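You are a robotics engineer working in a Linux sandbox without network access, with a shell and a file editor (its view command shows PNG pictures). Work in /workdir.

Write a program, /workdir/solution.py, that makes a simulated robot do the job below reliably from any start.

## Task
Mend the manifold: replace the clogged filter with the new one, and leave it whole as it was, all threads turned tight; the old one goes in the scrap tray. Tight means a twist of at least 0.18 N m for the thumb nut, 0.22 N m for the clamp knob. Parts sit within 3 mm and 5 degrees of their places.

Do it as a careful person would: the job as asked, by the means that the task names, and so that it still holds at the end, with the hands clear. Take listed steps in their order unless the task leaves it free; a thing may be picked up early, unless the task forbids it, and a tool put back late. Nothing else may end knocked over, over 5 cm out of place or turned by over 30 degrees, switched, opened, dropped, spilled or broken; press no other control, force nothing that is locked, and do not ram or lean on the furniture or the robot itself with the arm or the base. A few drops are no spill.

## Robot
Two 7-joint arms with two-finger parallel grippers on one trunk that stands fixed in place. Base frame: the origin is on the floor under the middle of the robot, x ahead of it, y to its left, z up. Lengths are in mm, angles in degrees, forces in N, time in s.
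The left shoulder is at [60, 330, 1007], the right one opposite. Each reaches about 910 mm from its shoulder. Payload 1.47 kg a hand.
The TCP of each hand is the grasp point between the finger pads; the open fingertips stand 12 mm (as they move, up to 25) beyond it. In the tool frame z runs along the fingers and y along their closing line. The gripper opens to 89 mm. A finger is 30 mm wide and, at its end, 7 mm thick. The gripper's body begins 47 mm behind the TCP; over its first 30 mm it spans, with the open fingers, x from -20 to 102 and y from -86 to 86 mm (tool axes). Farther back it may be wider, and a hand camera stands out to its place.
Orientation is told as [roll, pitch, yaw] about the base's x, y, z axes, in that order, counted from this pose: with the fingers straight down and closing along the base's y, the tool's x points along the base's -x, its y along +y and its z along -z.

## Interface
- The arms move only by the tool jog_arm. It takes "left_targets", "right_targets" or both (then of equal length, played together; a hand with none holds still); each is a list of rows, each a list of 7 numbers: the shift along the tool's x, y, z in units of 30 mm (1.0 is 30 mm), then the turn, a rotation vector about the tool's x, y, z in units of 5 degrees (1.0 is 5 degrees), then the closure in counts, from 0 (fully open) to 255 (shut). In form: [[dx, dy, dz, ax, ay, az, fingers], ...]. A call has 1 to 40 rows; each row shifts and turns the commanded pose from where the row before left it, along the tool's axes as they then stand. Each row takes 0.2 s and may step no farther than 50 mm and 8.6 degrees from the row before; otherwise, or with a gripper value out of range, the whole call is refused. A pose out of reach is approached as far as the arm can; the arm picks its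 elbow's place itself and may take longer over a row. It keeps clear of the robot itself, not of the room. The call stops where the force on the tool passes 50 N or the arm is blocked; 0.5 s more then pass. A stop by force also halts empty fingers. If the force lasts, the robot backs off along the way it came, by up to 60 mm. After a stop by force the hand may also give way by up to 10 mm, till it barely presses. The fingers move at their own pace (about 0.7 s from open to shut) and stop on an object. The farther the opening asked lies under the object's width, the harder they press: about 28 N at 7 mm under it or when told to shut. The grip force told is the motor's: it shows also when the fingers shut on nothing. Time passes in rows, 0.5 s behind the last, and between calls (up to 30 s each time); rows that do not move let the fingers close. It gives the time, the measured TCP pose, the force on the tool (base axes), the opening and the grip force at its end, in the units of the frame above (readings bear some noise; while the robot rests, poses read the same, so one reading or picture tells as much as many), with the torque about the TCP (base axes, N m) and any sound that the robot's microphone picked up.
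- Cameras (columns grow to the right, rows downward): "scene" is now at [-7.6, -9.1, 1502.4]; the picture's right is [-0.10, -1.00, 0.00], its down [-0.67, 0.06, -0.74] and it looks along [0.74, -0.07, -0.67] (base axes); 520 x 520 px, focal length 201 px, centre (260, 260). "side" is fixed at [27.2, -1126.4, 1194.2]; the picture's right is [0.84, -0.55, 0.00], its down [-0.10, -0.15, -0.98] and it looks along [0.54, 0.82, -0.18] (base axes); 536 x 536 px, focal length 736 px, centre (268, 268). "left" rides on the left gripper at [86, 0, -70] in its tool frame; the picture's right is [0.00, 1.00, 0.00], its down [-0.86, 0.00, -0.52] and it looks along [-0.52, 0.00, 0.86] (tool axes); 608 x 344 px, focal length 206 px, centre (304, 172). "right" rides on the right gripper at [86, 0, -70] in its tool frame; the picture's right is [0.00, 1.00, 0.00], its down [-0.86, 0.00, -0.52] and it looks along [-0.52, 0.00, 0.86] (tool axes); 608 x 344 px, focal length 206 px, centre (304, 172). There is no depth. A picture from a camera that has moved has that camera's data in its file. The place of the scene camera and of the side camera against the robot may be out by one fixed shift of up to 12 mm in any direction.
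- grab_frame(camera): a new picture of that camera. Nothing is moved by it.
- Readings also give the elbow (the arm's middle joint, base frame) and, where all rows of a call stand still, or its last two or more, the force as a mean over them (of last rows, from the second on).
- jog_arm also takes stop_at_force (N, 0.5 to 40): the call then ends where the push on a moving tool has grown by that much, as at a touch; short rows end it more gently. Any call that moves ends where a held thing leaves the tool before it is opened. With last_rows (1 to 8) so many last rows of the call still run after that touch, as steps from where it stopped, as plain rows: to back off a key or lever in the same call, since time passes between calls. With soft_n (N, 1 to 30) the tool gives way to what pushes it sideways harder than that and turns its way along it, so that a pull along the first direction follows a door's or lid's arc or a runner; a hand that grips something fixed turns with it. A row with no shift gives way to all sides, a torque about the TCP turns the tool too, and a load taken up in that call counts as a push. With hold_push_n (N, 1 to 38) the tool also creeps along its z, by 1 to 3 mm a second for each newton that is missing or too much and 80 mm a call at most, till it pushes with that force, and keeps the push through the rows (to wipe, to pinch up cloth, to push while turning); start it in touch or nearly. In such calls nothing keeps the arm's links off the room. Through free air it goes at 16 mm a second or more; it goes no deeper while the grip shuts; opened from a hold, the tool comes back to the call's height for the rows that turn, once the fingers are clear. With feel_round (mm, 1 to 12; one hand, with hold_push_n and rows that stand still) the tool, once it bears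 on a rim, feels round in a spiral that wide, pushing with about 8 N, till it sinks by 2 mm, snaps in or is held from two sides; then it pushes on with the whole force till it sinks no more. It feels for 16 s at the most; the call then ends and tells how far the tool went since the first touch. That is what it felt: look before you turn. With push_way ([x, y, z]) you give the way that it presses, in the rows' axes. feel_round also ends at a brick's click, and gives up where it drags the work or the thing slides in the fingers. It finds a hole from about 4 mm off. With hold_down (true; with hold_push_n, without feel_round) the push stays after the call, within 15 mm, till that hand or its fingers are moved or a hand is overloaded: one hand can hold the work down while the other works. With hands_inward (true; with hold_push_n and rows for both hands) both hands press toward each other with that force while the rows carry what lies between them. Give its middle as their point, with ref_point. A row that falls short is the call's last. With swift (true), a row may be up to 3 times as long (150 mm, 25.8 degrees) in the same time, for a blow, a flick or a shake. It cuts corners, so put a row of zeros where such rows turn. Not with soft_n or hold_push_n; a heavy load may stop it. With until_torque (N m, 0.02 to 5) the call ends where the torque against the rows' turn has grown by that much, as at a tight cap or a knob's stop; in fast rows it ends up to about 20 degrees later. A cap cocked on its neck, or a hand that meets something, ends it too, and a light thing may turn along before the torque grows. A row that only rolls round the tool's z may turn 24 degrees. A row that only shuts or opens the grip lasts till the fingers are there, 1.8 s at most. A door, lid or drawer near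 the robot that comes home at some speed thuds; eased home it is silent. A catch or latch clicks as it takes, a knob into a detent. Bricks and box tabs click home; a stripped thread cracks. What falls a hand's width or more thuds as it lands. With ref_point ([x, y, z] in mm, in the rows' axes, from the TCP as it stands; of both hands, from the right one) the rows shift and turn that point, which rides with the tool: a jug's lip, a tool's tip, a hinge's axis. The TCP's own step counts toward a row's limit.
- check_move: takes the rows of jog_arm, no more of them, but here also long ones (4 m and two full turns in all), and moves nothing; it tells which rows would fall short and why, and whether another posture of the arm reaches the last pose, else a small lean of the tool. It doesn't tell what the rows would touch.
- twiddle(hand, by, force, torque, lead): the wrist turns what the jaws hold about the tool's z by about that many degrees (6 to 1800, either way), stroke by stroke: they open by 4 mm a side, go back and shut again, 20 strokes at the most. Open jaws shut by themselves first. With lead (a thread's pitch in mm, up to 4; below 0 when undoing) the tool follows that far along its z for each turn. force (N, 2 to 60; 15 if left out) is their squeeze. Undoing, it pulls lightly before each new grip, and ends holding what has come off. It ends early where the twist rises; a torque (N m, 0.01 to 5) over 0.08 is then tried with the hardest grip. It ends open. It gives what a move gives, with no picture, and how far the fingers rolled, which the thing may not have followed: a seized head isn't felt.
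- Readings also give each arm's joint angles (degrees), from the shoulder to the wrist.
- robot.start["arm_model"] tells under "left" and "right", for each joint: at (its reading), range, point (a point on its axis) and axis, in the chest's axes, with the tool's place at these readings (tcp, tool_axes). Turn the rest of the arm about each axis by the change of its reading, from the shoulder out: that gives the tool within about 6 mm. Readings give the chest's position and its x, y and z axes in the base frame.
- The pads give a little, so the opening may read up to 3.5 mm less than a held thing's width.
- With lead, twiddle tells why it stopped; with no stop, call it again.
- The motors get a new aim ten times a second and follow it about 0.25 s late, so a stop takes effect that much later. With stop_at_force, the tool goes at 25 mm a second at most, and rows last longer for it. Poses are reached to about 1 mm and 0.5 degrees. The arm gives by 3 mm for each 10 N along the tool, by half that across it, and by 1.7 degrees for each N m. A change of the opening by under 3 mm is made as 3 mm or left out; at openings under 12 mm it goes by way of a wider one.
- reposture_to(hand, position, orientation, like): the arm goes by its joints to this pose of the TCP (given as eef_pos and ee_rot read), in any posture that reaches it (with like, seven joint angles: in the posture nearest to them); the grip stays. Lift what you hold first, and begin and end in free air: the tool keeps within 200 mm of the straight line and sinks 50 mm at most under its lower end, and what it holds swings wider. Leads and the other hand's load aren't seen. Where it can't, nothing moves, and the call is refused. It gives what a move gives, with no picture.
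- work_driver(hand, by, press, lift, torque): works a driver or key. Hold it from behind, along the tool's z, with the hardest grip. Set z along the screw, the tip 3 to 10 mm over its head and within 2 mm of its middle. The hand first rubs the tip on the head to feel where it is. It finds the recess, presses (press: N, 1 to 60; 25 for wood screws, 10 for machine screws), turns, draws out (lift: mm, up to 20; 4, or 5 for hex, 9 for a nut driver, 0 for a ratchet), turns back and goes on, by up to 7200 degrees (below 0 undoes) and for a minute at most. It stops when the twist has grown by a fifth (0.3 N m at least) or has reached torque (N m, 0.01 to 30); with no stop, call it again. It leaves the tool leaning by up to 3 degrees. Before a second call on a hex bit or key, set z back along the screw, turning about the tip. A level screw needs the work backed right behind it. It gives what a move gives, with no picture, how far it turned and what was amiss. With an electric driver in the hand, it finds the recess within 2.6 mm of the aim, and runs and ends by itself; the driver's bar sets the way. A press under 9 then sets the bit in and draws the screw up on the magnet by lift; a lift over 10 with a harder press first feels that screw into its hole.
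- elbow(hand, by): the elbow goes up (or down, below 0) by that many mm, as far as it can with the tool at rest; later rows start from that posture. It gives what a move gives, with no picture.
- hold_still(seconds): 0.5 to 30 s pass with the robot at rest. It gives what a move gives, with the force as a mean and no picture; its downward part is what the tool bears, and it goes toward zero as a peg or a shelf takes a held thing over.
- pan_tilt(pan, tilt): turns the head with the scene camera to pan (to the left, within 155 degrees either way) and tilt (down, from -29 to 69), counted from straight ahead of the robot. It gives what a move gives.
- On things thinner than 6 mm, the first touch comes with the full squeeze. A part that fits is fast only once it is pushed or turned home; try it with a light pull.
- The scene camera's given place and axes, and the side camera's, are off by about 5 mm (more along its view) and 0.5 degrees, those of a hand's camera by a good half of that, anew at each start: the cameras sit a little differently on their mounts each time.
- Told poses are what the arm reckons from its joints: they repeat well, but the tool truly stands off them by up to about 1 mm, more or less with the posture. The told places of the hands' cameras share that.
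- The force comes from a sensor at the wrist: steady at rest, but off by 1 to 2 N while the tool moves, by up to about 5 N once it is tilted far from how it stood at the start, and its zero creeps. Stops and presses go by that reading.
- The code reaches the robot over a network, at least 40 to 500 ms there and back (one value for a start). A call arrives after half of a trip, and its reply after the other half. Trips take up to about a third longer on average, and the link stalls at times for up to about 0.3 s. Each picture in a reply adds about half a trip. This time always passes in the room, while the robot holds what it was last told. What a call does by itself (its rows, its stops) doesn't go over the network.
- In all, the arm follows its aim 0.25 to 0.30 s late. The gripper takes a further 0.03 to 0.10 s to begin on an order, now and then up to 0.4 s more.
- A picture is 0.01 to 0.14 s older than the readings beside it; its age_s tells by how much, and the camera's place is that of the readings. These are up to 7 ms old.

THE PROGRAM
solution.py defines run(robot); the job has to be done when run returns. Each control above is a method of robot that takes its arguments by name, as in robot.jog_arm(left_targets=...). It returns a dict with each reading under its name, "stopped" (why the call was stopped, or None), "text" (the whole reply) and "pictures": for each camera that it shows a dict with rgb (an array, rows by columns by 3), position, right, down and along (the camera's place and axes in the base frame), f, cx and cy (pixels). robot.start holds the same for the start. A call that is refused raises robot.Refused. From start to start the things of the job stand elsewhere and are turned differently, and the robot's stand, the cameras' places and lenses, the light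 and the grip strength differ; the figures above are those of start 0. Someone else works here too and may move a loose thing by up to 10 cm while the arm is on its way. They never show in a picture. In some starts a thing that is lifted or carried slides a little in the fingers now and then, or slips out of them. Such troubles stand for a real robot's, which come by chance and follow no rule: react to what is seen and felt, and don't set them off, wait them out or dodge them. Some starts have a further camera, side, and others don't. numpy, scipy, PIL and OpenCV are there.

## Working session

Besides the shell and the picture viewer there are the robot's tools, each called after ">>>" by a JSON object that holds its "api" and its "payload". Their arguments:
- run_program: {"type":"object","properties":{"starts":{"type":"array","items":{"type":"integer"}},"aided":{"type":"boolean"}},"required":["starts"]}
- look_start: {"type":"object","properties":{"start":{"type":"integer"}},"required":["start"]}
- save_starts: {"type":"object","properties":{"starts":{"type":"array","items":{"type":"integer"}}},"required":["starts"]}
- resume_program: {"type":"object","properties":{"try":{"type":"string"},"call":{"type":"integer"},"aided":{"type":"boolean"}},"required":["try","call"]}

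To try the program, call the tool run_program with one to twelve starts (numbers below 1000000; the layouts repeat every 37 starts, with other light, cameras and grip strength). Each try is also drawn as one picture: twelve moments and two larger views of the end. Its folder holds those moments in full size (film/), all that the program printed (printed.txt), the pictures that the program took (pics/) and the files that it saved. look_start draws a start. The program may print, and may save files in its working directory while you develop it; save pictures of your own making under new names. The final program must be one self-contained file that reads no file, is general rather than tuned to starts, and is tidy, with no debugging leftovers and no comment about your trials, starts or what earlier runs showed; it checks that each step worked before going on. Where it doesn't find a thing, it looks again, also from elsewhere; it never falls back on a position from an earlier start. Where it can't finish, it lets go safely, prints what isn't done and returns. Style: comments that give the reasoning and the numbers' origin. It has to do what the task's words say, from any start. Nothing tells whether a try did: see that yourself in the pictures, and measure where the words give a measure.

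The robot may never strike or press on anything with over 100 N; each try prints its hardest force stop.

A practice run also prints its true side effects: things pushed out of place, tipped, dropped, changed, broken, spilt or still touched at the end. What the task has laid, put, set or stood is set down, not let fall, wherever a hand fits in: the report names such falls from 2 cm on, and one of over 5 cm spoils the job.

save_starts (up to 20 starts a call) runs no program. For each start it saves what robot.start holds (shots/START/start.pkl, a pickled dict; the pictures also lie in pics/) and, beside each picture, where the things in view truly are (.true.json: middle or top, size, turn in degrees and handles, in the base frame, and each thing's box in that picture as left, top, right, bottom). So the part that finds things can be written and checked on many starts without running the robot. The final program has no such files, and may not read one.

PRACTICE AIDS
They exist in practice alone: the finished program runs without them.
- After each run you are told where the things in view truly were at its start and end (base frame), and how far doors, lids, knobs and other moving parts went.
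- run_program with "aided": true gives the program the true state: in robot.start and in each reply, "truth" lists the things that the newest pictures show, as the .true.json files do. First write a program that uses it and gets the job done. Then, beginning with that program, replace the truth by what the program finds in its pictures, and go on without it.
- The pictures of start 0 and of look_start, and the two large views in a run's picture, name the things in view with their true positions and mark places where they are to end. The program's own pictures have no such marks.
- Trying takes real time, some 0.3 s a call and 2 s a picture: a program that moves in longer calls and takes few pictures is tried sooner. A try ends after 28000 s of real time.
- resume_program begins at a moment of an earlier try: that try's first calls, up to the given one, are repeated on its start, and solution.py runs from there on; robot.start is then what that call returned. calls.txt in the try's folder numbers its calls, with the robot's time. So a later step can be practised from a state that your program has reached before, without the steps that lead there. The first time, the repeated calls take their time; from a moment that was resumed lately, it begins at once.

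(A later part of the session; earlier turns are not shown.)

View /workdir/dev/m.png

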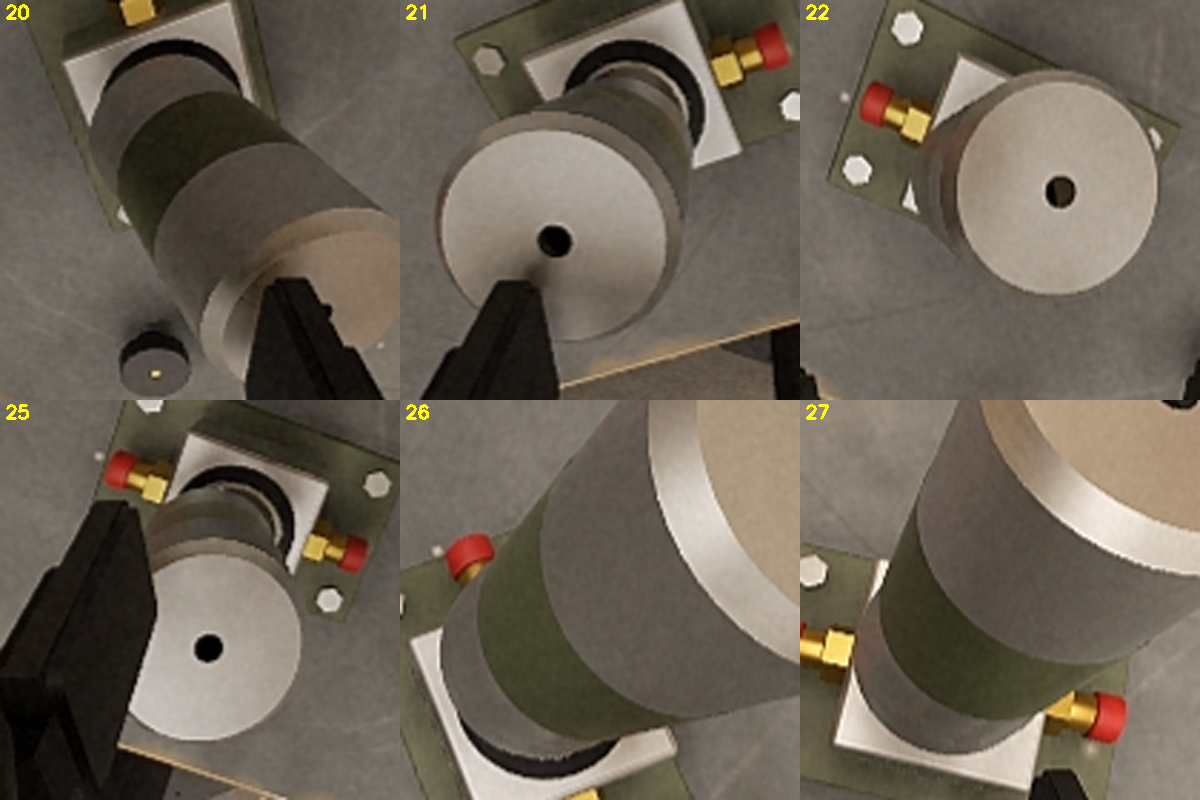

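```bash
cd /workdir; grep -hv " ok " /tmp/mc_a.txt /tmp/mc_b.txt | tail -20; wc -l /tmp/mc_a.txt /tmp/mc_b.txt; pkill -f mc.py; wc -l src/*.py; cat src/a_head.py
```

```text
1070 FAIL fell 2 moved 0 took 8 missed 0 clash 0 mishap 0 5s slow 0.7 room 30 ['>> Stopped: the clogged filter is out of reach.']
1100 FAIL fell 4 moved 4 took 9 missed 0 clash 0 mishap 0 7s slow 0.2 room 18 ['>> Stopped: the clogged filter is out of reach.']
1172 FAIL fell 4 moved 2 took 10 missed 0 clash 0 mishap 1 46s slow 0.0 room 15 ['>> Stopped: the clogged filter is out of reach.']
1550 FAIL fell 1 moved 2 took 1 missed 1 clash 0 mishap 0 1s slow 0.0 room 21 ['>> Stopped: the clamp knob is out of reach.']
1588 FAIL fell 3 moved 1 took 9 missed 0 clash 0 mishap 0 5s slow 0.7 room 26 ['>> Stopped: the clogged filter is out of reach.']
  221 /tmp/mc_a.txt
  217 /tmp/mc_b.txt
  438 total
  153 src/a_head.py
  308 src/b_vision.py
  291 src/c_hand.py
  189 src/d_bench.py
  241 src/e_scout.py
  452 src/f_job.py
 1634 total
"""Mend the manifold: take its stack off the post, swap the filter, build it up again.

The stack is, from the top: clamp knob, fiber washer, bowl, thumb nut, end disc, filter.
Everything is found with the hand cameras and confirmed by touch or by a second look.
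A part that has been moved or has slipped from the fingers is searched for and stood up again.
Lengths are in mm, angles in degrees, forces in N and torques in N m.
"""
from collections import namedtuple
from contextlib import suppress
from itertools import product

import cv2
import numpy as np
from scipy.optimize import least_squares
from scipy.spatial.transform import Rotation

UP = np.array([0.0, 0.0, 1.0])


class Trouble(Exception):
    """A step has failed and cannot be made good."""


class Mishap(Trouble):
    """A move has gone wrong, but the step may be tried again."""


class Dropped(Trouble):
    """The carried part has left the fingers."""

    def __init__(self, hand, part, place):
        super().__init__(f"the {part.name} slipped from the fingers")
        self.hand, self.part, self.place = hand, part, place


# ---------------------------------------------------------------------------------------
# The parts. All are round, so a few measures taken from close pictures describe them.
#   seat:    height of the foot above the bench when the part is in its place
#   bite:    how far below its top the fingertips take it (flat parts: all but 0.5 mm)
#   rests:   the tilts at which it can lie on a level surface
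#   rims:    its visible circles, as (radius, height, end face +1/-1/0, lies on the wall)
#   patches: its coloured rings, as (radius, height, end face or 0 for the wall, colour);
#            the first one's colour is what the part is searched for by
#   wall:    heights between which it has its full radius
Part = namedtuple("Part", "name radius height seat bite rests rims patches wall")


def ring(name, radius, bore, height, seat, bite, colour, band=None):
    """A part that is alike at both ends; band is the height of its coloured end rings."""
    rims = [(r, h, face, r == radius) for r in (radius, bore)
            for h, face in ((height, 1), (0, -1))]
    patches = [((radius + bore) / 2, h, face, colour) for h, face in ((height, 1), (0, -1))]
    if band:
        rims += [(radius, band, 0, True), (radius, height - band, 0, True)]
    inset = (band or height) / 2
    patches += [(radius, inset, 0, colour), (radius, height - inset, 0, colour)]
    return Part(name, radius, height, seat, bite, (0, 90, 180), tuple(rims), tuple(patches), (0, height))


KNOB = Part("clamp knob", 19, 25, 142, 15, (0, 52, 90, 180),
            ((19, 25, 1, True), (19, 14, -1, True), (2.2, 25, 1, False), (8, 0, -1, False)),
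            ((12, 25, 1, "black"), (0.6, 25, 1, "yellow"), (19, 20, 0, "black"),
             (14, 14, -1, "black"), (8, 3, 0, "black")), (14, 25))
# Seen from right above, the knob's black top shines grey.
KNOB_FROM_ABOVE = KNOB._replace(patches=((12, 25, 1, "dull"), (0.6, 25, 1, "yellow")))
BOWL = Part("filter bowl", 25.5, 94, 44, 32, (0, 90, 180),
            ((22.5, 94, 1, False), (3.1, 94, 1, False), (25.5, 90.5, 0, True),
             (25.5, 61, 0, True), (25.5, 30, 0, True), (25.5, 0, -1, True)),
            ((25.5, 38, 0, "green"), (25.5, 53, 0, "green"), (1, 94, 1, "black")), (0, 90))
WASHER = ring("fiber washer", 11, 3.3, 4, 138, 3.5, "red")
NUT = ring("thumb nut", 13, 5.2, 11, 114, 9, "brass")
DISC = ring("end disc", 16, 5.4, 6, 108, 5.5, "black")
OLD_FILTER = ring("clogged filter", 14, 10.4, 60, 48, 20, "beige", band=5)
NEW_FILTER = ring("new filter", 14, 10.4, 60, 48, 20, "blue", band=5)

COVERS = (KNOB, WASHER, BOWL, NUT, DISC)        # what lies over the filter, from the top
STACK_TOP = KNOB.seat + KNOB.height
ROD_TOP = 155           # tip of the post above the bench
BLOCK_TOP = 42          # top of the block that the post stands on
THREAD = 6              # both threads run this far from their first turn to their seat
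TIGHT = {NUT: 0.18, KNOB: 0.22}     # the twists that the task asks for
TRAY_SIZE = (150, 110)
TRAY_REACH = np.hypot(*TRAY_SIZE) / 2       # from its middle to its corners
TRAY_RIM, TRAY_FLOOR = 30, 4

# Where a part is: the middle of its foot, and the direction from there to its top.
Place = namedtuple("Place", "foot axis")


def unit(vector):
    return vector / np.linalg.norm(vector, axis=-1, keepdims=True)


def heading(angle):
    """The level direction at this angle from the base's x."""
    return np.array([np.cos(np.radians(angle)), np.sin(np.radians(angle)), 0.0])


def leaning(tilt, toward):
    """The direction that is tilted from the vertical by so much, toward this heading."""
    return np.cos(np.radians(tilt)) * UP + np.sin(np.radians(tilt)) * heading(toward)


def apart(a, b):
    """Distance of two points as seen from above."""
    return np.hypot(a[..., 0] - b[..., 0], a[..., 1] - b[..., 1])


def middle(part, place):
    return place.foot + place.axis * part.height / 2


def centred(part, point, axis):
    """The place of a part whose middle is at this point."""
    return Place(point - axis * part.height / 2, axis)


def turned_over(part, place):
    """The place with the part's ends changed round and its widest stretch where it was."""
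    return Place(place.foot + sum(part.wall) * place.axis, -place.axis)


def lowest(part, place):
    """The level of the part's lowest point."""
    return place.foot[2] + min(height * place.axis[2] - radius * np.hypot(*place.axis[:2])
                               for radius, height, _, _ in part.rims)


def laid_on(level, part, place):
    """The place, raised or lowered till the part touches this level."""
    return Place(place.foot + (level - lowest(part, place)) * UP, place.axis)


def stands(place):
    return place.axis[2] > 0.9999


def landing(part):
    """The height at which a part that is let down the post comes to rest."""
    return part.seat + THREAD * (part in TIGHT)


def gape(part):
    """The opening with which to come down round a loose part, with 10 mm to spare a side."""
    return 2 * part.radius + 20


def is_tall(part):
    return part.height > 2 * part.radius


def is_ring(part):
    return part.wall == (0, part.height)
```

```bash
cd /workdir; cat src/b_vision.py
```

```text
# ---------------------------------------------------------------------------------------
# Seeing

def ramp(value, low, high):
    return np.clip((value - low) / (high - low), 0, 1)


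def sample(image, pixels):
    """The image's values at a table of (column, row) places; 0 outside the picture."""
    return cv2.remap(image, np.float32(pixels), None, cv2.INTER_LINEAR)


class View:
    """A picture of a hand camera, with the edge and colour maps that parts are matched to."""

    def __init__(self, picture, hand):
        self.f = picture["f"]
        self.centre = np.array([picture["cx"], picture["cy"]]) - 0.5
        self.hand, self.p, self.R = hand, hand.p, hand.R
        self.mount(hand.camera_error)
        self.free = self.outside_hand(picture["rgb"].shape[:2])
        self.shows = []             # the loose parts that have been seen standing in it

        # The commonest hue is the bench's grey; dividing by it cancels light and colour cast.
        rgb = cv2.GaussianBlur(picture["rgb"].astype(np.float32), (0, 0), 0.7)
        usual = rgb[(self.free > 0) & (rgb.min(2) > 35)][::7]
        for _ in range(3):
            off = np.linalg.norm(unit(usual) - unit(np.median(usual, axis=0)), axis=1)
            usual = usual[off <= np.percentile(off, 70)]
        rgb /= np.median(usual, axis=0)
        self.rgb = rgb
        # Logarithms make edges and hues the same in light and shade; the 0.1 hides grain.
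        log = np.log(rgb + 0.1)
        dx = cv2.Sobel(log, cv2.CV_32F, 1, 0, ksize=1) / 2
        dy = cv2.Sobel(log, cv2.CV_32F, 0, 1, ksize=1) / 2
        xx, xy, yy = (dx * dx).sum(2), (dx * dy).sum(2), (dy * dy).sum(2)
        self.gradients = np.dstack([xx + yy, xx - yy, 2 * xy])

        red, blue = log[..., 0] - log[..., 1], log[..., 2] - log[..., 1]
        self.grey = rgb.mean(2)
        around = cv2.blur(self.grey * self.free, (81, 81)) / (cv2.blur(self.free, (81, 81)) + 1e-3)
        self.colours = {
            "red": ramp(red, 0.3, 0.55),
            "brass": ramp(-blue, 0.18, 0.33) * ramp(red, -0.03, 0.04) * ramp(-red, -0.6, -0.45),
            "beige": ramp(red - blue, 0.07, 0.15) * ramp(blue, -0.65, -0.45)
            * ramp(red, -0.01, 0.03) * ramp(-red, -0.35, -0.25),
            "green": ramp(-blue, 0.12, 0.22) * ramp(-red, -0.12, -0.06),
            "blue": ramp(blue - red, 0.25, 0.55),
            "yellow": ramp(-blue, 0.08, 0.2) * ramp(-red, -0.6, -0.45),
            "dull": ramp(-self.grey, -1.2, -0.9) * ramp(-np.hypot(red, blue), -0.3, -0.15),
            "black": ramp(-self.grey / np.maximum(around, 0.5), -0.85, -0.65)
            * ramp(-np.hypot(red, blue), -0.35, -0.2),
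        }

    def mount(self, error):
        """Place the camera, given its shift and turn (six numbers) from the told mount."""
        axes = self.R @ self.hand.camera_axes
        self.eye = self.p + self.R @ self.hand.camera_at + axes @ error[:3]
        self.axes = axes @ Rotation.from_rotvec(error[3:], degrees=True).as_matrix()

    def project(self, points):
        seen = (points - self.eye) @ self.axes
        return seen[..., :2] / np.maximum(seen[..., 2:], 1) * self.f + self.centre

    def scale(self, point):
        """Pixels to the millimetre at this point."""
        return self.f / max((point - self.eye) @ self.axes[:, 2], 50)

    def outside_hand(self, shape):
        """1 where the picture shows the room; 0 on the palm, the fingers and what they hold."""
        inner, tip = self.hand.opening / 2, fingertip(self.hand.opening)
        finger = ((inner - 2, tip + 3), (inner + 10, tip + 3), (inner - 2, -25), (inner + 20, -15))
        linkage = ((inner, -15), (inner + 20, -15), (inner / 2 + 52, -45), (5, -45))
        pieces = [np.array([[x, side * y, z] for x in (-17, 17) for y, z in piece])
                  for side in (1, -1) for piece in (finger, linkage)]
        free = np.ones(shape, np.float32)
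        for corners in pieces + self.hand.load(spare=3):
            outline = self.project(self.p + corners @ self.R.T).astype(np.int32)
            cv2.fillConvexPoly(free, cv2.convexHull(outline), 0)
        free[-35:] = 0
        return free

    def from_above(self, image, xs, ys, z):
        """The image laid onto the level plane z, with rows along xs and columns along ys."""
        grid = np.stack([*np.meshgrid(xs, ys, indexing="ij"), np.full((len(xs), len(ys)), z)], -1)
        return sample(image, self.project(grid))


class Shape:
    """Points on the edges and patches of a part that one view can see at a given place."""

    def __init__(self, view, part, place):
        self.view = view
        foot, axis = place
        across = unit(np.cross(axis, view.eye - foot + [0.01, 0.02, 0]))
        turn = np.linspace(0, 2 * np.pi, 32, endpoint=False)[:, None]
        outward = np.cos(turn) * across + np.sin(turn) * np.cross(axis, across)

        def circle(radius, height, face, wall):
            points = foot + height * axis + radius * outward
            to_eye = unit(view.eye - points)
            seen = (face * to_eye @ axis > 0.15) | (wall & ((to_eye * outward).sum(1) > 0.15))
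            return points[seen], np.cross(axis, outward[seen])

        edges = [circle(*rim) for rim in part.rims]
        # The wall's two outlines lie where the sight lines graze it.
        toward = np.cross(across, axis)
        graze = min(part.radius / max((view.eye - foot) @ toward, 1e-3), 1)
        if graze < 1:
            heights = np.arange(part.wall[0] + 2, part.wall[1], 6)[:, None]
            for side in (1, -1):
                out = graze * toward + side * np.sqrt(1 - graze ** 2) * across
                edges.append((foot + part.radius * out + heights * axis, np.tile(axis, (len(heights), 1))))
        self.points, along = (np.concatenate(column) for column in zip(*edges))
        run = view.project(self.points + 0.1 * along) - view.project(self.points)
        normal = np.arctan2(run[:, 0], -run[:, 1])
        self.cos, self.sin = np.cos(2 * normal), np.sin(2 * normal)
        self.patches = [(circle(r, h, face, face == 0)[0][::2], colour)
                        for r, h, face, colour in part.patches]

    def edges(self, shifts):
        """For each shift and edge point: the squared gradient, and the part of it that lies
        across the edge less the part that lies along it."""
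        pixels = self.view.project(self.points + shifts[:, None])
        total, straight, slanted = np.moveaxis(sample(self.view.gradients, pixels), 2, 0)
        return total, straight * self.cos + slanted * self.sin

    def likeness(self, shifts):
        """0 to 1: edges run the right way, whatever their contrast, and the colours agree."""
        total, across = self.edges(shifts)
        outline = (across / (total + 0.03 ** 2)).mean(1)      # 0.03 a pixel is mere grain
        colours = [sample(self.view.colours[colour], self.view.project(points + shifts[:, None]))
                   for points, colour in self.patches if len(points)]
        return np.sqrt(np.maximum(outline, 0) * (np.hstack(colours).mean(1) if colours else 0))

    def sharpness(self, shifts):
        """Peaks where the model's edges lie exactly on the picture's."""
        total, across = self.edges(shifts)
        return np.sqrt(np.maximum(total + across, 0) / 2).mean(1)


def lattice(directions, span, step):
    """All shifts of up to span along one or two directions."""
    ticks = np.arange(-np.ceil(span / step), np.ceil(span / step) + 1) * step
    return np.stack(np.meshgrid(*[ticks] * len(directions)), -1).reshape(-1, len(directions)) @ directions


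LEVEL = np.eye(3)[:2]
# Grades of likeness. Clutter gets up to 0.5, or 0.65 if the part may lie any way round.
FAINT, SEEN, SURE, PLAIN = 0.45, 0.55, 0.62, 0.7


def ranked(results):
    """These (likeness, place) pairs with the best first."""
    return sorted(results, key=lambda result: -result[0])


def likeliest(results):
    return (ranked(results) or [(0, None)])[0]


def match(view, part, place, span, directions=LEVEL):
    """Slide the part about this place until it fits the picture; gives (likeness, place)."""
    # Search by pixels, or more coarsely where these would be too many for one table.
    pixel = max(1 / view.scale(middle(part, place)), span / 60)
    shifts = lattice(directions, span, 1.3 * pixel)
    foot = place.foot + shifts[Shape(view, part, place).likeness(shifts).argmax()]
    shape = Shape(view, part, Place(foot, place.axis))
    shifts = lattice(directions, 1.5 * pixel, 0.15 * pixel)
    shift = shifts[shape.sharpness(shifts).argmax()]
    return shape.likeness(shift[None])[0], Place(foot + shift, place.axis)


def fit(views, part, centre, span, level):
    """Find how a part lies, any way round, within span of centre; gives (likeness, place).
    The first view gives its direction, and a second one, if there is one, its distance."""
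    first = views[0]

    def settle(centre, axis, span, depth):
        ray = unit(centre - first.eye)
        side = unit(np.cross(ray, first.axes[:, 1]))
        across = np.array([side, np.cross(ray, side)])
        likeness, place = match(first, part, centred(part, centre, axis), span, across)
        for view in views[1:]:
            other, place = match(view, part, place, depth, unit(middle(part, place) - first.eye)[None])
            likeness = np.sqrt(likeness * other)
        return likeness, place

    def refine(guess):
        result = settle(middle(part, guess), guess.axis, 8, 8)
        for step in (12, 12, 6, 6, 3):
            centre, axis = middle(part, result[1]), result[1].axis
            frame = Rotation.align_vectors([axis], [UP])[0]
            axes = [axis] + [frame.apply(leaning(step, toward)) for toward in range(0, 360, 60)]
            result = likeliest(settle(centre, axis, 2, 3) for axis in axes)
        return result

    def lay(axis):
        """The best place on the bench for a part that points this way, by all views at once."""
        place = laid_on(level, part, centred(part, centre, axis))
        shifts = lattice(LEVEL, span, 1.5 / first.scale(centre))
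        likeness = np.prod([Shape(view, part, place).likeness(shifts) for view in views], 0)
        return likeness.max(), Place(place.foot + shifts[likeness.argmax()], axis)

    # Try all directions, 15 to 25 degrees apart, and more finely those in which it rests on
    # the bench. Refine the best of each kind with either end on top.
    ends = (1,) if is_ring(part) else (1, -1)
    axes = [leaning(tilt, toward) for tilt, count in ((0, 1), (25, 10), (52, 19), (90, 24))
            for toward in np.arange(count) * 360 / count]
    guesses = [likeliest(settle(centre, end * axis, span, 45) for axis in axes for end in ends)[1],
               likeliest(lay(leaning(tilt, toward)) for tilt in part.rests
                         for toward in range(0, 360, 8 if tilt % 180 else 360))[1]]
    guesses += [turned_over(part, guess) for guess in guesses if not is_ring(part)]
    likeness, place = likeliest(refine(guess) for guess in guesses)

    # Tilt and distance are seen poorly, so a way of resting on a level surface, and then one
    # on the bench at this level, is preferred if it fits nearly as well.
    axis = -place.axis if is_ring(part) and place.axis[2] < 0 else place.axis
    toward = np.degrees(np.arctan2(axis[1], axis[0]))
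    axis = max((leaning(tilt, toward) for tilt in part.rests), key=lambda rest: rest @ axis)
    resting = settle(middle(part, place), axis, 3, 3)
    ray = middle(part, resting[1]) - first.eye
    foot = resting[1].foot + ray / ray[2] * (level - lowest(part, resting[1]))
    matches = [match(view, part, Place(foot, axis), 2) for view in views]
    on_bench = np.prod([m[0] for m in matches]) ** (1 / len(views)), matches[0][1]
    return next(result for result in (on_bench, resting, (likeness, place)) if result[0] > likeness - 0.08)


def spots_of(view, part, xs, ys, z, allowed=lambda spot: True):
    """The most marked spots of the part's colour and size on the plane z, where allowed."""
    seen = view.from_above(view.colours[part.patches[0][3]] * view.free, xs, ys, z)
    size = part.radius / (xs[1] - xs[0])
    spot = cv2.GaussianBlur(seen, (0, 0), 0.6 * size) - cv2.GaussianBlur(seen, (0, 0), 1.6 * size)
    peak = (spot == cv2.dilate(spot, np.ones((2 * int(size) + 1,) * 2))) & (spot > 0.05)
    rows, columns = np.nonzero(peak)
    points = [np.array([xs[rows[k]], ys[columns[k]], z]) for k in np.argsort(-spot[peak])]
    return [point for point in points if allowed(point)][:6]


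def bench_height(views):
    """The level at which the bench's stains and scratches coincide in two views from above."""
    xs, ys = np.arange(450, 950, 4.0), np.arange(-380, 380, 4.0)
    marks = [np.clip(cv2.GaussianBlur(v.grey, (0, 0), 1.5) - cv2.GaussianBlur(v.grey, (0, 0), 4),
                     -0.01, 0.01) * cv2.erode(v.free, np.ones((15, 15))) for v in views]

    def agreement(z):
        a, b = (v.from_above(m, xs, ys, z) for v, m in zip(views, marks))
        # Lines that run from one camera to the other coincide at any level: take them out.
        a, b = (m - m.mean(1, keepdims=True) * (m != 0) for m in (a, b))
        # The cameras are not calibrated yet and may disagree by 8 mm in x.
        return max((np.roll(a, k, 0) * b).sum() for k in range(-2, 3)) / np.sqrt(
            (a * a).sum() * (b * b).sum() + 1e-12)

    return max(np.arange(600, 900, 4.0), key=agreement)


def strongest_line(evidence, xs, ys, length):
    """The stretch of this length, within 25 degrees of the y axis, with the most evidence.
    Gives its middle and the level normal that points away from the robot."""
    step = ys[1] - ys[0]
    rows, columns = np.indices(evidence.shape)
    best = -np.inf
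    for slope in np.tan(np.radians(np.arange(-25, 25.1, 0.5))):
        sheared = sample(evidence, np.dstack([columns, rows + slope * ys[columns] / step]))
        summed = cv2.blur(sheared, (int(length / step), 1), borderType=cv2.BORDER_CONSTANT)
        if summed.max() > best:
            best = summed.max()
            i, j = np.unravel_index(summed.argmax(), summed.shape)
            line = np.array([xs[i] + slope * ys[j], ys[j], 0]), unit(np.array([1, -slope, 0]))
    return line


def find_tray(views, xs, ys, level):
    """The middle of the red tray, or None. What is hidden counts neither for nor against."""
    step = xs[1] - xs[0]
    votes = sum(v.from_above((2 * v.colours["red"] - 1) * v.free, xs, ys, level + TRAY_RIM / 2)
                for v in views)
    u, w = np.meshgrid(*[np.arange(-96, 97, step)] * 2, indexing="ij")
    best, found = 0.3, None       # at least three tenths of it must show
    for angle in np.radians(np.arange(0, 180, 10)):
        box = ((abs(u * np.cos(angle) + w * np.sin(angle)) < TRAY_SIZE[0] / 2)
               & (abs(w * np.cos(angle) - u * np.sin(angle)) < TRAY_SIZE[1] / 2))
        cover = cv2.filter2D(votes, -1, np.float32(box / box.sum()), borderType=cv2.BORDER_CONSTANT)
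        if cover.max() > best:
            best = cover.max()
            i, j = np.nonzero(cover > 0.97 * best)
            found = np.array([xs[i].mean(), ys[j].mean(), level + TRAY_FLOOR])
    return found


def find_leaflet(views, post, ys):
    """The leaflet's foot is a step from grey to white behind the manifold."""
    xs = np.arange(post[0] + 70, post[0] + 500, 3.0)
    step = 0
    for view in views:
        light, shown = (view.from_above(m, xs, ys, post[2]) for m in (np.log(view.grey + 0.1), view.free))
        step += np.clip(light[6:] - light[:-6], -0.2, 0.2) * (shown[6:] * shown[:-6] > 0.99)
    return strongest_line(np.float32(step), xs[3:-3], ys, 420)


def find_edge(views, post, ys):
    """The bench's front edge is a thin line of bare wood before the manifold."""
    xs = np.arange(post[0] - 400, post[0] - 40, 3.0)
    wood = sum(view.from_above(np.clip(view.rgb[..., 0] - view.rgb[..., 2], 0, 0.4) * view.free,
                               xs, ys, post[2]) for view in views)
    return strongest_line(wood - cv2.blur(wood, (1, 11)), xs, ys, 900)
```

```bash
cd /workdir; cat src/c_hand.py src/d_bench.py
```

```text
# ---------------------------------------------------------------------------------------
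# Moving

# A pose of the tool. Its fingers always close along a level line: from straight down it is
# leant (camera side up, if positive) and then turned about the vertical.
Pose = namedtuple("Pose", "p yaw lean")
# A part in the fingers: its foot in the tool's axes, and the lean at which it is upright.
Held = namedtuple("Held", "part foot lean")
DOWN = np.diag([-1.0, 1.0, -1.0])

# The wrist's bearing is counted from the direction shoulder to tool. At 180 the camera is on
# the far side and the last joint in its middle; 45 to 315 keeps that joint off its stops.
BEARINGS = sorted(range(45, 316, 15), key=lambda bearing: abs(bearing - 180))
LEANS = (0, 10, 20, 30, 40)         # leaning draws the wrist back, and so adds to the reach
# Beyond these leans the gripper's body or the wrist comes down onto the bench.
LEAST_LEAN, MOST_LEAN = -30, 62
REACH = 645                         # shoulder to wrist; the arm's model is straight at 649
ELBOW_UP = [35, -7, -26, 102, -3, 85, -81]      # joint angles with the elbow over the shoulder


def attitude(yaw, lean):
    """The tool's axes, as columns."""
    return Rotation.from_euler("yz", [lean, yaw], degrees=True).as_matrix() @ DOWN


def upright_at(axis):
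    """The lean at which this direction, given in the tool's axes, points up."""
    return round(float(np.degrees(np.arctan2(axis[0], -axis[2]))), 1)


def between(a, b, share):
    return Pose(*(u + (v - u) * share for u, v in zip(a, b)))


def sweep(a, b):
    """How far the hand's outline moves between two poses; it lies about 115 mm out."""
    return np.linalg.norm(b.p - a.p) + 2 * np.hypot(b.yaw - a.yaw, b.lean - a.lean)


def raised(pose, by):
    return pose._replace(p=pose.p + by * UP)


def fingertip(opening):
    """How far the fingertips stand beyond the TCP: 12 mm when open and 25 at the most,
    as they swing on 55 mm links."""
    return np.sqrt(55 ** 2 - (opening / 2 - 8.9) ** 2) - 30


def way_to_put(part, upright):
    """The best way of resting that a held part can be brought to, as (its tilt, the lean)."""
    options = [(180, np.clip(upright, LEAST_LEAN, MOST_LEAN))]
    # Any part settles from 8 degrees off, and a flat one falls flat from 50 (it balances at 67);
    # it is let go at a small lean, lest the fingers' corners keep it high off the bench.
    flat = part.height < part.radius
    for tilt, sign, turn in product(part.rests, (1, -1), (0, 360, -360)):
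        exact = upright + sign * tilt + turn
        falls_flat = flat and tilt != 90
        lean = np.clip(exact, -20 if flat else LEAST_LEAN, 35 if falls_flat else MOST_LEAN)
        if abs(lean - exact) <= (50 if falls_flat else 8):
            options.append((tilt, lean))
    return min(options, key=lambda option: (option[0], abs(option[1])))


# Points on the outline of the gripper's body, the camera and the flange, in the tool's axes.
BODY = np.array([(x, y, -47) for x in np.linspace(-20, 102, 6) for y in np.linspace(-45, 45, 5)]
                + [(x, y, z) for x in (-50, 105) for y in (-45, -22, 0, 22, 45) for z in (-95, -140)])
RIM = np.array([heading(angle) for angle in range(0, 360, 45)])


class Hand:
    """One arm with its gripper and camera."""

    def __init__(self, robot, name):
        self.robot, self.name = robot, name
        self.side = 1 if name == "left" else -1
        self.shoulder = np.add(robot.start["chest position"], [60, 330 * self.side, 0])
        # It waits before its own shoulder, out of the other's way.
        self.home = Pose(self.shoulder + [390, 70 * self.side, 45], self.side * 180.0, 0.0)
        self.held, self.closure = None, 0.0
        self.cramped = False            # whether the arm has got into a posture of short reach
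        self.read(robot.start)
        self.take_stock(near=self.yaw_for(self.p, 180 + robot.start[name + "_joint angles"][6]))
        picture = robot.start["pictures"][name]
        self.camera_at = self.R.T @ (picture["position"] - self.p)
        self.camera_axes = self.R.T @ np.column_stack([picture[k] for k in ("right", "down", "along")])
        self.camera_error = np.zeros(6)

    def read(self, reply):
        self.p = np.array(reply[self.name + "_eef_pos"], float)
        self.R = Rotation.from_euler("xyz", reply[self.name + "_ee_rot"], degrees=True).as_matrix() @ DOWN
        self.opening = reply[self.name + "_opening"]
        self.force = np.array(reply[self.name + "_ft_force"], float)
        self.twist = reply[self.name + "_moment"][2]
        # A steep lean can wind the arm up: joint 1 or 3 goes far round, or the wrist turns over.
        j1, _, j3, _, j5, j6, _ = reply[self.name + "_joint angles"]
        self.cramped |= abs(j1) > 120 or abs(j3) > 90 or (j6 < 0 and abs(j5) > 90)

    def take_stock(self, near=None):
        """Count on from the measured pose, as the robot does after a stop. Of the yaws that
        are whole turns apart, take the one in the wrist's range, or the one nearest to near."""
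        self.aim_p, self.aim_R = self.p, self.R
        near = self.yaw_for(self.p, 180) if near is None else near
        yaw = near + (np.degrees(np.arctan2(-self.R[0, 1], self.R[1, 1])) - near + 180) % 360 - 180
        self.pose = Pose(self.p, yaw, np.degrees(np.arctan2(self.R[2, 0], -self.R[2, 2])))

    def look(self):
        return View(self.robot.grab_frame(camera=self.name)["pictures"][self.name], self)

    # Poses

    def yaw_for(self, point, bearing):
        way = point - self.shoulder
        return np.degrees(np.arctan2(way[1], way[0])) + self.side * bearing

    def wrist(self, pose):
        """By the arm's model the wrist's middle lies 247 mm behind the TCP and 76 mm off the
        tool's axis; at full reach that is toward the shoulder."""
        z = attitude(pose.yaw, pose.lean)[:, 2]
        behind = pose.p - 247 * z
        return behind + 76 * unit(np.cross(z, np.cross(self.shoulder - behind, z)))

    def stretch(self, pose):
        return np.linalg.norm(self.wrist(pose) - self.shoulder)

    def reaches(self, pose):
        bearing = self.side * (pose.yaw - self.yaw_for(pose.p, 0))
        return 30 < bearing < 330 and self.stretch(pose) < REACH

    def above(self, pose, by):
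        """The pose raised by so much, or as far as the arm reaches."""
        while by > 0 and self.stretch(raised(pose, by)) > REACH - 1:
            by -= 3
        return raised(pose, max(by, 0))

    def aimed(self, point, distance, bearing, lean, aside=0):
        """The pose whose z axis points at this point from this distance."""
        yaw = self.yaw_for(point, bearing)
        return Pose(point - attitude(yaw, lean) @ [0, self.side * aside, distance], yaw, lean)

    def grasping(self, part, place, bearing, lean):
        """The pose for taking a part, with the middle of the bite between the fingertips."""
        upside_down = is_tall(part) and place.axis[2] < -0.3
        point = place.foot + place.axis * (part.bite / 2 if upside_down else part.height - part.bite / 2)
        depth = part.bite / 2 if stands(place) else max(part.bite / 2, 6)
        # The fingers stay 0.5 mm above what the part rests on. Where a leaning finger's lower
        # corner would not, they take it up to 9 mm nearer to that corner, and then less deeply.
        room = point[2] - lowest(part, place) - 0.5
        sin, cos = abs(np.sin(np.radians(lean))), np.cos(np.radians(lean))
        shift = np.clip(15 - (room - depth * cos) / sin, 0, 9) if lean else 0
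        depth = min(depth, (room - (15 - shift) * sin) / cos)
        yaw = self.yaw_for(point, bearing)
        in_tool = [-np.sign(lean) * shift, 0, fingertip(2 * part.radius) - depth]
        return Pose(point - attitude(yaw, lean) @ in_tool, yaw, lean)

    def can_lift(self, part, foot, lean, by):
        """Whether the arm reaches a part that stands here, and lifts it by so much."""
        grasp = self.grasping(part, Place(foot, UP), 180, lean)
        return max(self.stretch(grasp), self.stretch(raised(grasp, by))) < REACH - 3

    def carrying(self, foot, yaw):
        """The pose in which the held part stands upright with its foot at this point."""
        return Pose(foot - attitude(yaw, self.held.lean) @ self.held.foot, yaw, self.held.lean)

    def touching_down(self, spot, yaw, lean):
        """The pose in which the held part, or else a finger, comes down on this spot."""
        pose = Pose(np.zeros(3), yaw, lean)
        centre = middle(self.held.part, self.held_place(pose))
        return pose._replace(p=spot - [*centre[:2], self.tips(pose, self.opening)[:, 2].min()])

    def held_place(self, pose=None):
        """Where the held part is in this pose, or by the last reading."""
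        p, R = (pose.p, attitude(pose.yaw, pose.lean)) if pose else (self.p, self.R)
        return Place(p + R @ self.held.foot, R @ attitude(0, self.held.lean)[2])

    def load(self, spare=0):
        """What the fingers hold (one part or none), as points on its rims in the tool's axes."""
        if not self.held:
            return []
        part, foot, lean = self.held
        rims = [(radius + spare) * RIM + height * UP for radius, height, _, _ in part.rims]
        return [foot + np.vstack(rims) @ attitude(0, lean)]

    def tips(self, pose, opening):
        """Points, about 25 mm apart, on the outline of the fingers and of what they hold."""
        tip = fingertip(opening)
        fingers = [(x, side * (opening / 2 + y), z) for x in (-15, 0, 15) for side in (1, -1)
                   for y, z in ((0, tip), (8, tip), (16, 0), (28, -22), (42, -47))]
        return pose.p + np.vstack([fingers, *self.load()]) @ attitude(pose.yaw, pose.lean).T

    def body(self, pose):
        """Points on the outline of the rest of the hand, and under the wrist (55 mm thick)."""
        return np.vstack([pose.p + BODY @ attitude(pose.yaw, pose.lean).T,
                          self.wrist(pose) + 40 * RIM - 55 * UP])

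    # Motions

    def play(self, steps, **options):
        """Run (shift, turn) steps in the tool's axes; True if nothing stopped them."""
        rows = [[float(v) for v in (*(shift / 30), *(turn / 5), self.closure)] for shift, turn in steps]
        rows.append([0.0] * 6 + [self.closure])       # a still row lets the arm settle
        for first in range(0, len(rows), 40):
            reply = self.robot.jog_arm(**{self.name + "_targets": rows[first:first + 40]}, **options)
            self.read(reply)
            if reply["stopped"]:
                self.take_stock()
                break
        # The fingers are told to shut well under the part's width, so without it they close in.
        if self.held and (self.opening < 2 * self.held.part.radius - 5
                          or "left the tool" in (reply["stopped"] or "")):
            dropped, self.held = Dropped(self, self.held.part, self.held_place()), None
            raise dropped
        return not reply["stopped"]

    def take_posture(self):
        """Whatever the arm's posture is, bring its elbow up and its camera half way round."""
        pose = Pose(self.shoulder + [440, -50 * self.side, 95], self.side * 90.0, 0.0)
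        with suppress(self.robot.Refused):      # then the straight way has to do
            self.read(self.robot.reposture_to(hand=self.name, position=pose.p.tolist(),
                                              orientation=[0, 0, pose.yaw], like=ELBOW_UP))
            self.take_stock()
        self.cramped = False
        self.go(pose)

    def go(self, pose, pace=35.0, touch=None, bound=False):
        """Move straight to the pose, by pace mm a row. With touch, stop at that force and
        return False. bound says that the hand holds something that is fixed."""
        start = self.pose._replace(p=self.aim_p)
        askew = Rotation.from_matrix(self.aim_R @ attitude(start.yaw, start.lean).T).as_rotvec()
        turn = np.hypot(pose.yaw - start.yaw, pose.lean - start.lean) + np.degrees(np.linalg.norm(askew))
        count = int(max(1, np.ceil(np.linalg.norm(pose.p - start.p) / pace), np.ceil(turn / 8)))
        steps = []
        for share in np.arange(1, count + 1) / count:
            p, yaw, lean = between(start, pose, share)
            R = Rotation.from_rotvec(askew * (1 - share)).as_matrix() @ attitude(yaw, lean)
            steps.append((self.aim_R.T @ (p - self.aim_p),
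                          Rotation.from_matrix(self.aim_R.T @ R).as_rotvec(degrees=True)))
            self.aim_p, self.aim_R = p, R
        self.pose = pose
        if not self.play(steps, **({"stop_at_force": touch} if touch else {})):
            if touch:
                return False
            raise Mishap(f"the {self.name} arm was stopped on its way")
        if not bound:
            if np.linalg.norm(self.p - pose.p) > 5:
                self.take_stock()
                self.cramped = True
                raise Mishap(f"the {self.name} arm fell short of a pose")
            # Rows are relative, so the reckoned aim drifts off the robot's own. Taking over
            # half of each miss removes the drift without chasing the 0.3 mm of scatter.
            miss = Rotation.from_matrix(self.R @ self.aim_R.T).as_rotvec()
            self.aim_p = (self.aim_p + self.p) / 2
            self.aim_R = Rotation.from_rotvec(miss / 2).as_matrix() @ self.aim_R
        return True

    def roll(self, by, rise=0.0, pace=23.9, **options):
        """Turn the upright tool about its axis (anticlockwise from above, if positive) by pace
        degrees a row, rising as it goes; True if nothing stopped it."""
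        count = int(np.ceil(abs(by) / pace))
        self.aim_p = self.aim_p - rise * self.aim_R[:, 2]
        self.aim_R = self.aim_R @ Rotation.from_euler("z", -by, degrees=True).as_matrix()
        self.pose = Pose(self.pose.p + rise * UP, self.pose.yaw + by, self.pose.lean)
        return self.play([(-rise / count * UP, -by / count * UP)] * count, **options)

    def open_to(self, opening):
        """Opening and counts are in line: 89.8 mm at 0, and 0.3545 mm less for each count."""
        self.held = None
        self.closure = float(np.clip((89.8 - opening) / 0.3545, 0, 255))
        self.play([])

    def grip(self, part, place):
        """Close on a part; True if the fingers stopped at its width."""
        # The squeeze is full from 12 mm under the width on. 12.5 mm still clears the 10 mm post.
        self.open_to(max(2 * part.radius - 13, 12.5))
        if abs(self.opening - 2 * part.radius) > 3:
            return False
        self.hold(part, place)
        return True

    def hold(self, part, place):
        """Note a part as held; closing has centred it between the fingers and laid it along them."""
        lean = upright_at(place.axis @ attitude(self.pose.yaw, self.pose.lean))
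        centre = (middle(part, place) - self.p) @ self.R * [1, 0, 1]
        self.held = Held(part, centre - attitude(0, lean)[2] * part.height / 2, lean)

    def let_go(self, part, rise):
        self.open_to(2 * part.radius + 14)
        with suppress(Mishap):          # the next route starts from wherever this ends
            self.go(self.above(self.pose, rise), pace=10)


# ---------------------------------------------------------------------------------------
# Keeping clear

class Bench:
    """What is known of the things on the bench, and the free ways between them."""

    def __init__(self, post, tray, leaflet, edge):
        self.post = post                            # where the post's axis meets the bench
        self.tray = tray                            # middle of the tray's floor
        self.leaflet, self.edge = leaflet, edge     # lines, each as (middle, normal)
        self.stack = {part: part.seat for part in (*COVERS, OLD_FILTER)}    # heights on the post
        self.loose = {}                             # places of the parts that lie elsewhere

    @property
    def level(self):
        return self.post[2]

    def on_post(self, height):
        return Place(self.post + height * UP, UP)

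    def place_of(self, part):
        return self.on_post(self.stack[part]) if part in self.stack else self.loose[part]

    def is_stood(self, part):
        """Whether the part stands on the bare bench, where pictures measure it exactly."""
        place = self.loose.get(part)
        return place is not None and stands(place) and abs(place.foot[2] - self.level) < 0.5

    def in_tray(self, part):
        place = self.place_of(part)
        return (apart(middle(part, place), self.tray) < TRAY_SIZE[1] / 2
                and lowest(part, place) < self.level + TRAY_RIM / 2)

    def forget(self, part):
        self.stack.pop(part, None)
        self.loose.pop(part, None)

    def note(self, part, place):
        self.forget(part)
        if apart(place.foot, self.post) < 3 and stands(place):
            # Pictures give heights to 3 mm; within that, a place where it can rest is meant.
            height = place.foot[2] - self.level
            rest = min(part.seat, landing(part), key=lambda rest: abs(rest - height))
            self.stack[part] = rest if abs(rest - height) < 3 else height
        else:
            self.loose[part] = place

    def presume(self, part, place):
        """Till it is seen again, a part is taken to be right under where it was held, and to
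        stand unless it was tilted by over 60 degrees."""
        spot = middle(part, place)
        floor = self.tray[2] if apart(spot, self.tray) < TRAY_SIZE[1] / 2 else self.level
        place = centred(part, spot, UP if place.axis[2] > 0.5 else place.axis)
        self.note(part, self.on_post(landing(part)) if apart(spot, self.post) < 12
                  else laid_on(floor, part, place))

    def likelier_end(self, part, place):
        """Pictures don't tell a ring's ends apart. Its top is taken to point as it did last;
        failing that, the way it has toppled; and failing that, up."""
        last = self.place_of(part)
        toppled = unit((middle(part, place) - middle(part, last)) * [1, 1, 0] + 0.01 * UP)
        if is_ring(part) and place.axis @ (last.axis + 0.5 * toppled + 0.2 * UP) < 0:
            return turned_over(part, place)
        return place

    def spots(self, view, part, near, span, height, allowed):
        """The allowed spots of the part's colour over the bench, within span of a point."""
        xs, ys = (np.arange(-span, span, 2.0) + c for c in near[:2])
        return spots_of(view, part, xs, ys, self.level + height, lambda spot: (
            self.leaflet_gap(spot) > 0 and self.edge_gap(spot) > -20 and allowed(spot)))

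    def is_vacant(self, spot, but):
        return all(apart(spot, middle(part, place)) > part.radius + 5
                   for part, place in self.loose.items() if part is not but)

    def could_lie(self, part, place):
        """Whether a loose part can be here: not in another's place, nor sunk into the bench or
        the manifold's block (63 mm square), nor up in the air, by more than pictures err."""
        centre, low = middle(part, place), lowest(part, place) - self.level
        if part is WASHER and not stands(place) and apart(centre, self.tray) < TRAY_REACH + 5:
            return False                # a bit of the tray's red wall looks like that
        under = np.append(centre[:2], self.level + low)
        return (self.is_vacant(centre, but=part) and self.leaflet_gap(centre) > 0
                and low > BLOCK_TOP * (apart(centre, self.post) < 48) - 7
                and (low < 7 or self.gap(under[None], but=part) < part.radius))

    def is_in_sight(self, spot, eye, but, over=0):
        """Whether the line to this spot clears all other things that are over this height."""
        line = np.linspace(spot, eye, 40)
        return self.gap(line[line[:, 2] > self.level + over], but) > 0

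    def edge_gap(self, points):
        return (points - self.edge[0]) @ self.edge[1]

    def leaflet_gap(self, points):
        """The leaflet is 420 mm wide and 265 mm high, and leans back by 1 in 2."""
        at, normal = self.leaflet
        height, along = points[..., 2] - self.level, np.array([-normal[1], normal[0], 0])
        return np.maximum.reduce([0.9 * (0.5 * height - (points - at) @ normal),
                                  abs((points - at) @ along) - 215, height - 270])

    def gap(self, points, but=None):
        """Distance of these points from the nearest thing on the bench."""
        # Upright cylinders as (middle of the top, radius): the manifold's plate, its block with
        # the ports, the post (thickened, lest it slip between the points), the tray, the parts.
        things = [(self.post + top * UP, radius) for top, radius in ((10, 82), (BLOCK_TOP, 60), (ROD_TOP, 14))]
        things.append((self.tray + (TRAY_RIM - TRAY_FLOOR) * UP, TRAY_REACH))
        for part in (*self.stack, *self.loose):
            if part is not but:
                foot, axis = self.place_of(part)
                upper = foot + part.radius * np.hypot(*axis[:2]) * UP
                things += [(upper + share * part.height * axis, part.radius) for share in (0, 0.5, 1)]
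        tops, radii = (np.array(column) for column in zip(*things))
        gaps = np.maximum(apart(points[:, None], tops) - radii, points[:, 2:] - tops[:, 2])
        return min(gaps.min(), self.leaflet_gap(points).min())

    def clearance(self, hand, pose):
        """Distance of the hand in this pose, and of what it holds, from everything."""
        points = np.vstack([hand.tips(pose, hand.opening), hand.body(pose)])
        return min(self.gap(points), points[:, 2].min() - self.level)

    def working_room(self, hand, pose, opening, part):
        """The same for a hand whose fingers are meant to be at the bench and at this part."""
        body = hand.body(pose)
        return min(self.gap(hand.tips(pose, opening), but=part), self.gap(body),
                   body[:, 2].min() - self.level)

    def watch(self, hand, pose, opening, part):
        """Gives a test of whether this pose still has its room, after later pictures may have
        shown something moved. A thing's place is seen to 3 mm, and 5 mm of room will do."""
        least = min(self.working_room(hand, pose, opening, part) - 3, 5)
        return lambda: self.working_room(hand, pose, opening, part) > least

    def clear_above(self, hand, pose, room):
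        """The pose, raised till it has this much room or the arm's reach ends."""
        while self.clearance(hand, pose) < room and hand.reaches(raised(pose, 5)):
            pose = raised(pose, 5)
        return pose

    def route(self, hand, goal):
        """Poses that lead up, across and down to the goal, no higher than need be; or None."""
        start = hand.pose
        limit = max(REACH + 2, hand.stretch(start) + 1)

        def climb(pose, level, spare):
            """Straight up as far as the arm reaches, then on up while drawing in."""
            straight = hand.above(pose, level - pose.p[2])
            top = raised(straight, max(level - straight.p[2], 0))
            for _ in range(60):
                if hand.stretch(top) > REACH - spare:
                    top = top._replace(p=top.p + 3 * unit((hand.shoulder - top.p) * [1, 1, 0]))
            return [straight, top]

        def is_free(way, slack):
            path = (between(a, b, share) for a, b in zip(way, way[1:])
                    for share in np.linspace(0, 1, int(sweep(a, b) / 10) + 2))
            # At speed the arm strays by some 10 mm from its line; near the ends it does not.
            return all(hand.stretch(pose) < limit and self.clearance(hand, pose) + slack
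                       > min(20, 5 + 0.2 * min(sweep(pose, way[0]), sweep(pose, way[-1])))
                       for pose in path)

        least = min(start.p[2], goal.p[2])
        if not hand.held and apart(start.p, goal.p) > 80:
            # An empty hand goes over the tallest part, wherever that may have been moved.
            least = max(least, self.level + BOWL.height + 40)
        levels = np.arange(least, max(least, self.level + 350) + 1, 5)
        # A leaning hand that turns on its way may need up to 80 mm of reach to spare for that.
        for spare, slack, level in product((0, 40, 80), (0, 8, 15), levels):
            way = climb(start, level, spare) + climb(goal, level, spare)[::-1]
            if is_free(way, slack):
                return way + [goal]
        return None

    def free_spots(self, part, cost):
        """Spots for this part, ordered by the given cost and by their want of room."""
        xs, ys = np.arange(-200, 200, 10.0), np.arange(-500, 500, 10.0)
        spots = self.post + np.stack(np.meshgrid(xs, ys, [0]), -1).reshape(-1, 3)
        spots = spots[self.edge_gap(spots) > 50]        # half the bowl's length
        # The hand's body sweeps 112 mm round a part and its fingers 55 mm; the body clears
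        # whatever is lower than 60 mm. A part that rolls should stay on the bench.
        gaps = [apart(spots, self.post) - 150, apart(spots, self.tray) - 150,
                self.leaflet_gap(spots) - 110, self.edge_gap(spots) - 95]
        for other, place in self.loose.items():
            tallest = max(part.height, other.height)
            room = 145 if tallest > 60 else 100 if tallest > 30 else 80
            gaps.append(apart(spots, middle(other, place)) - room)
        return spots[np.argsort(cost(spots) - 30 * np.minimum(np.min(gaps, 0), 0))]
```

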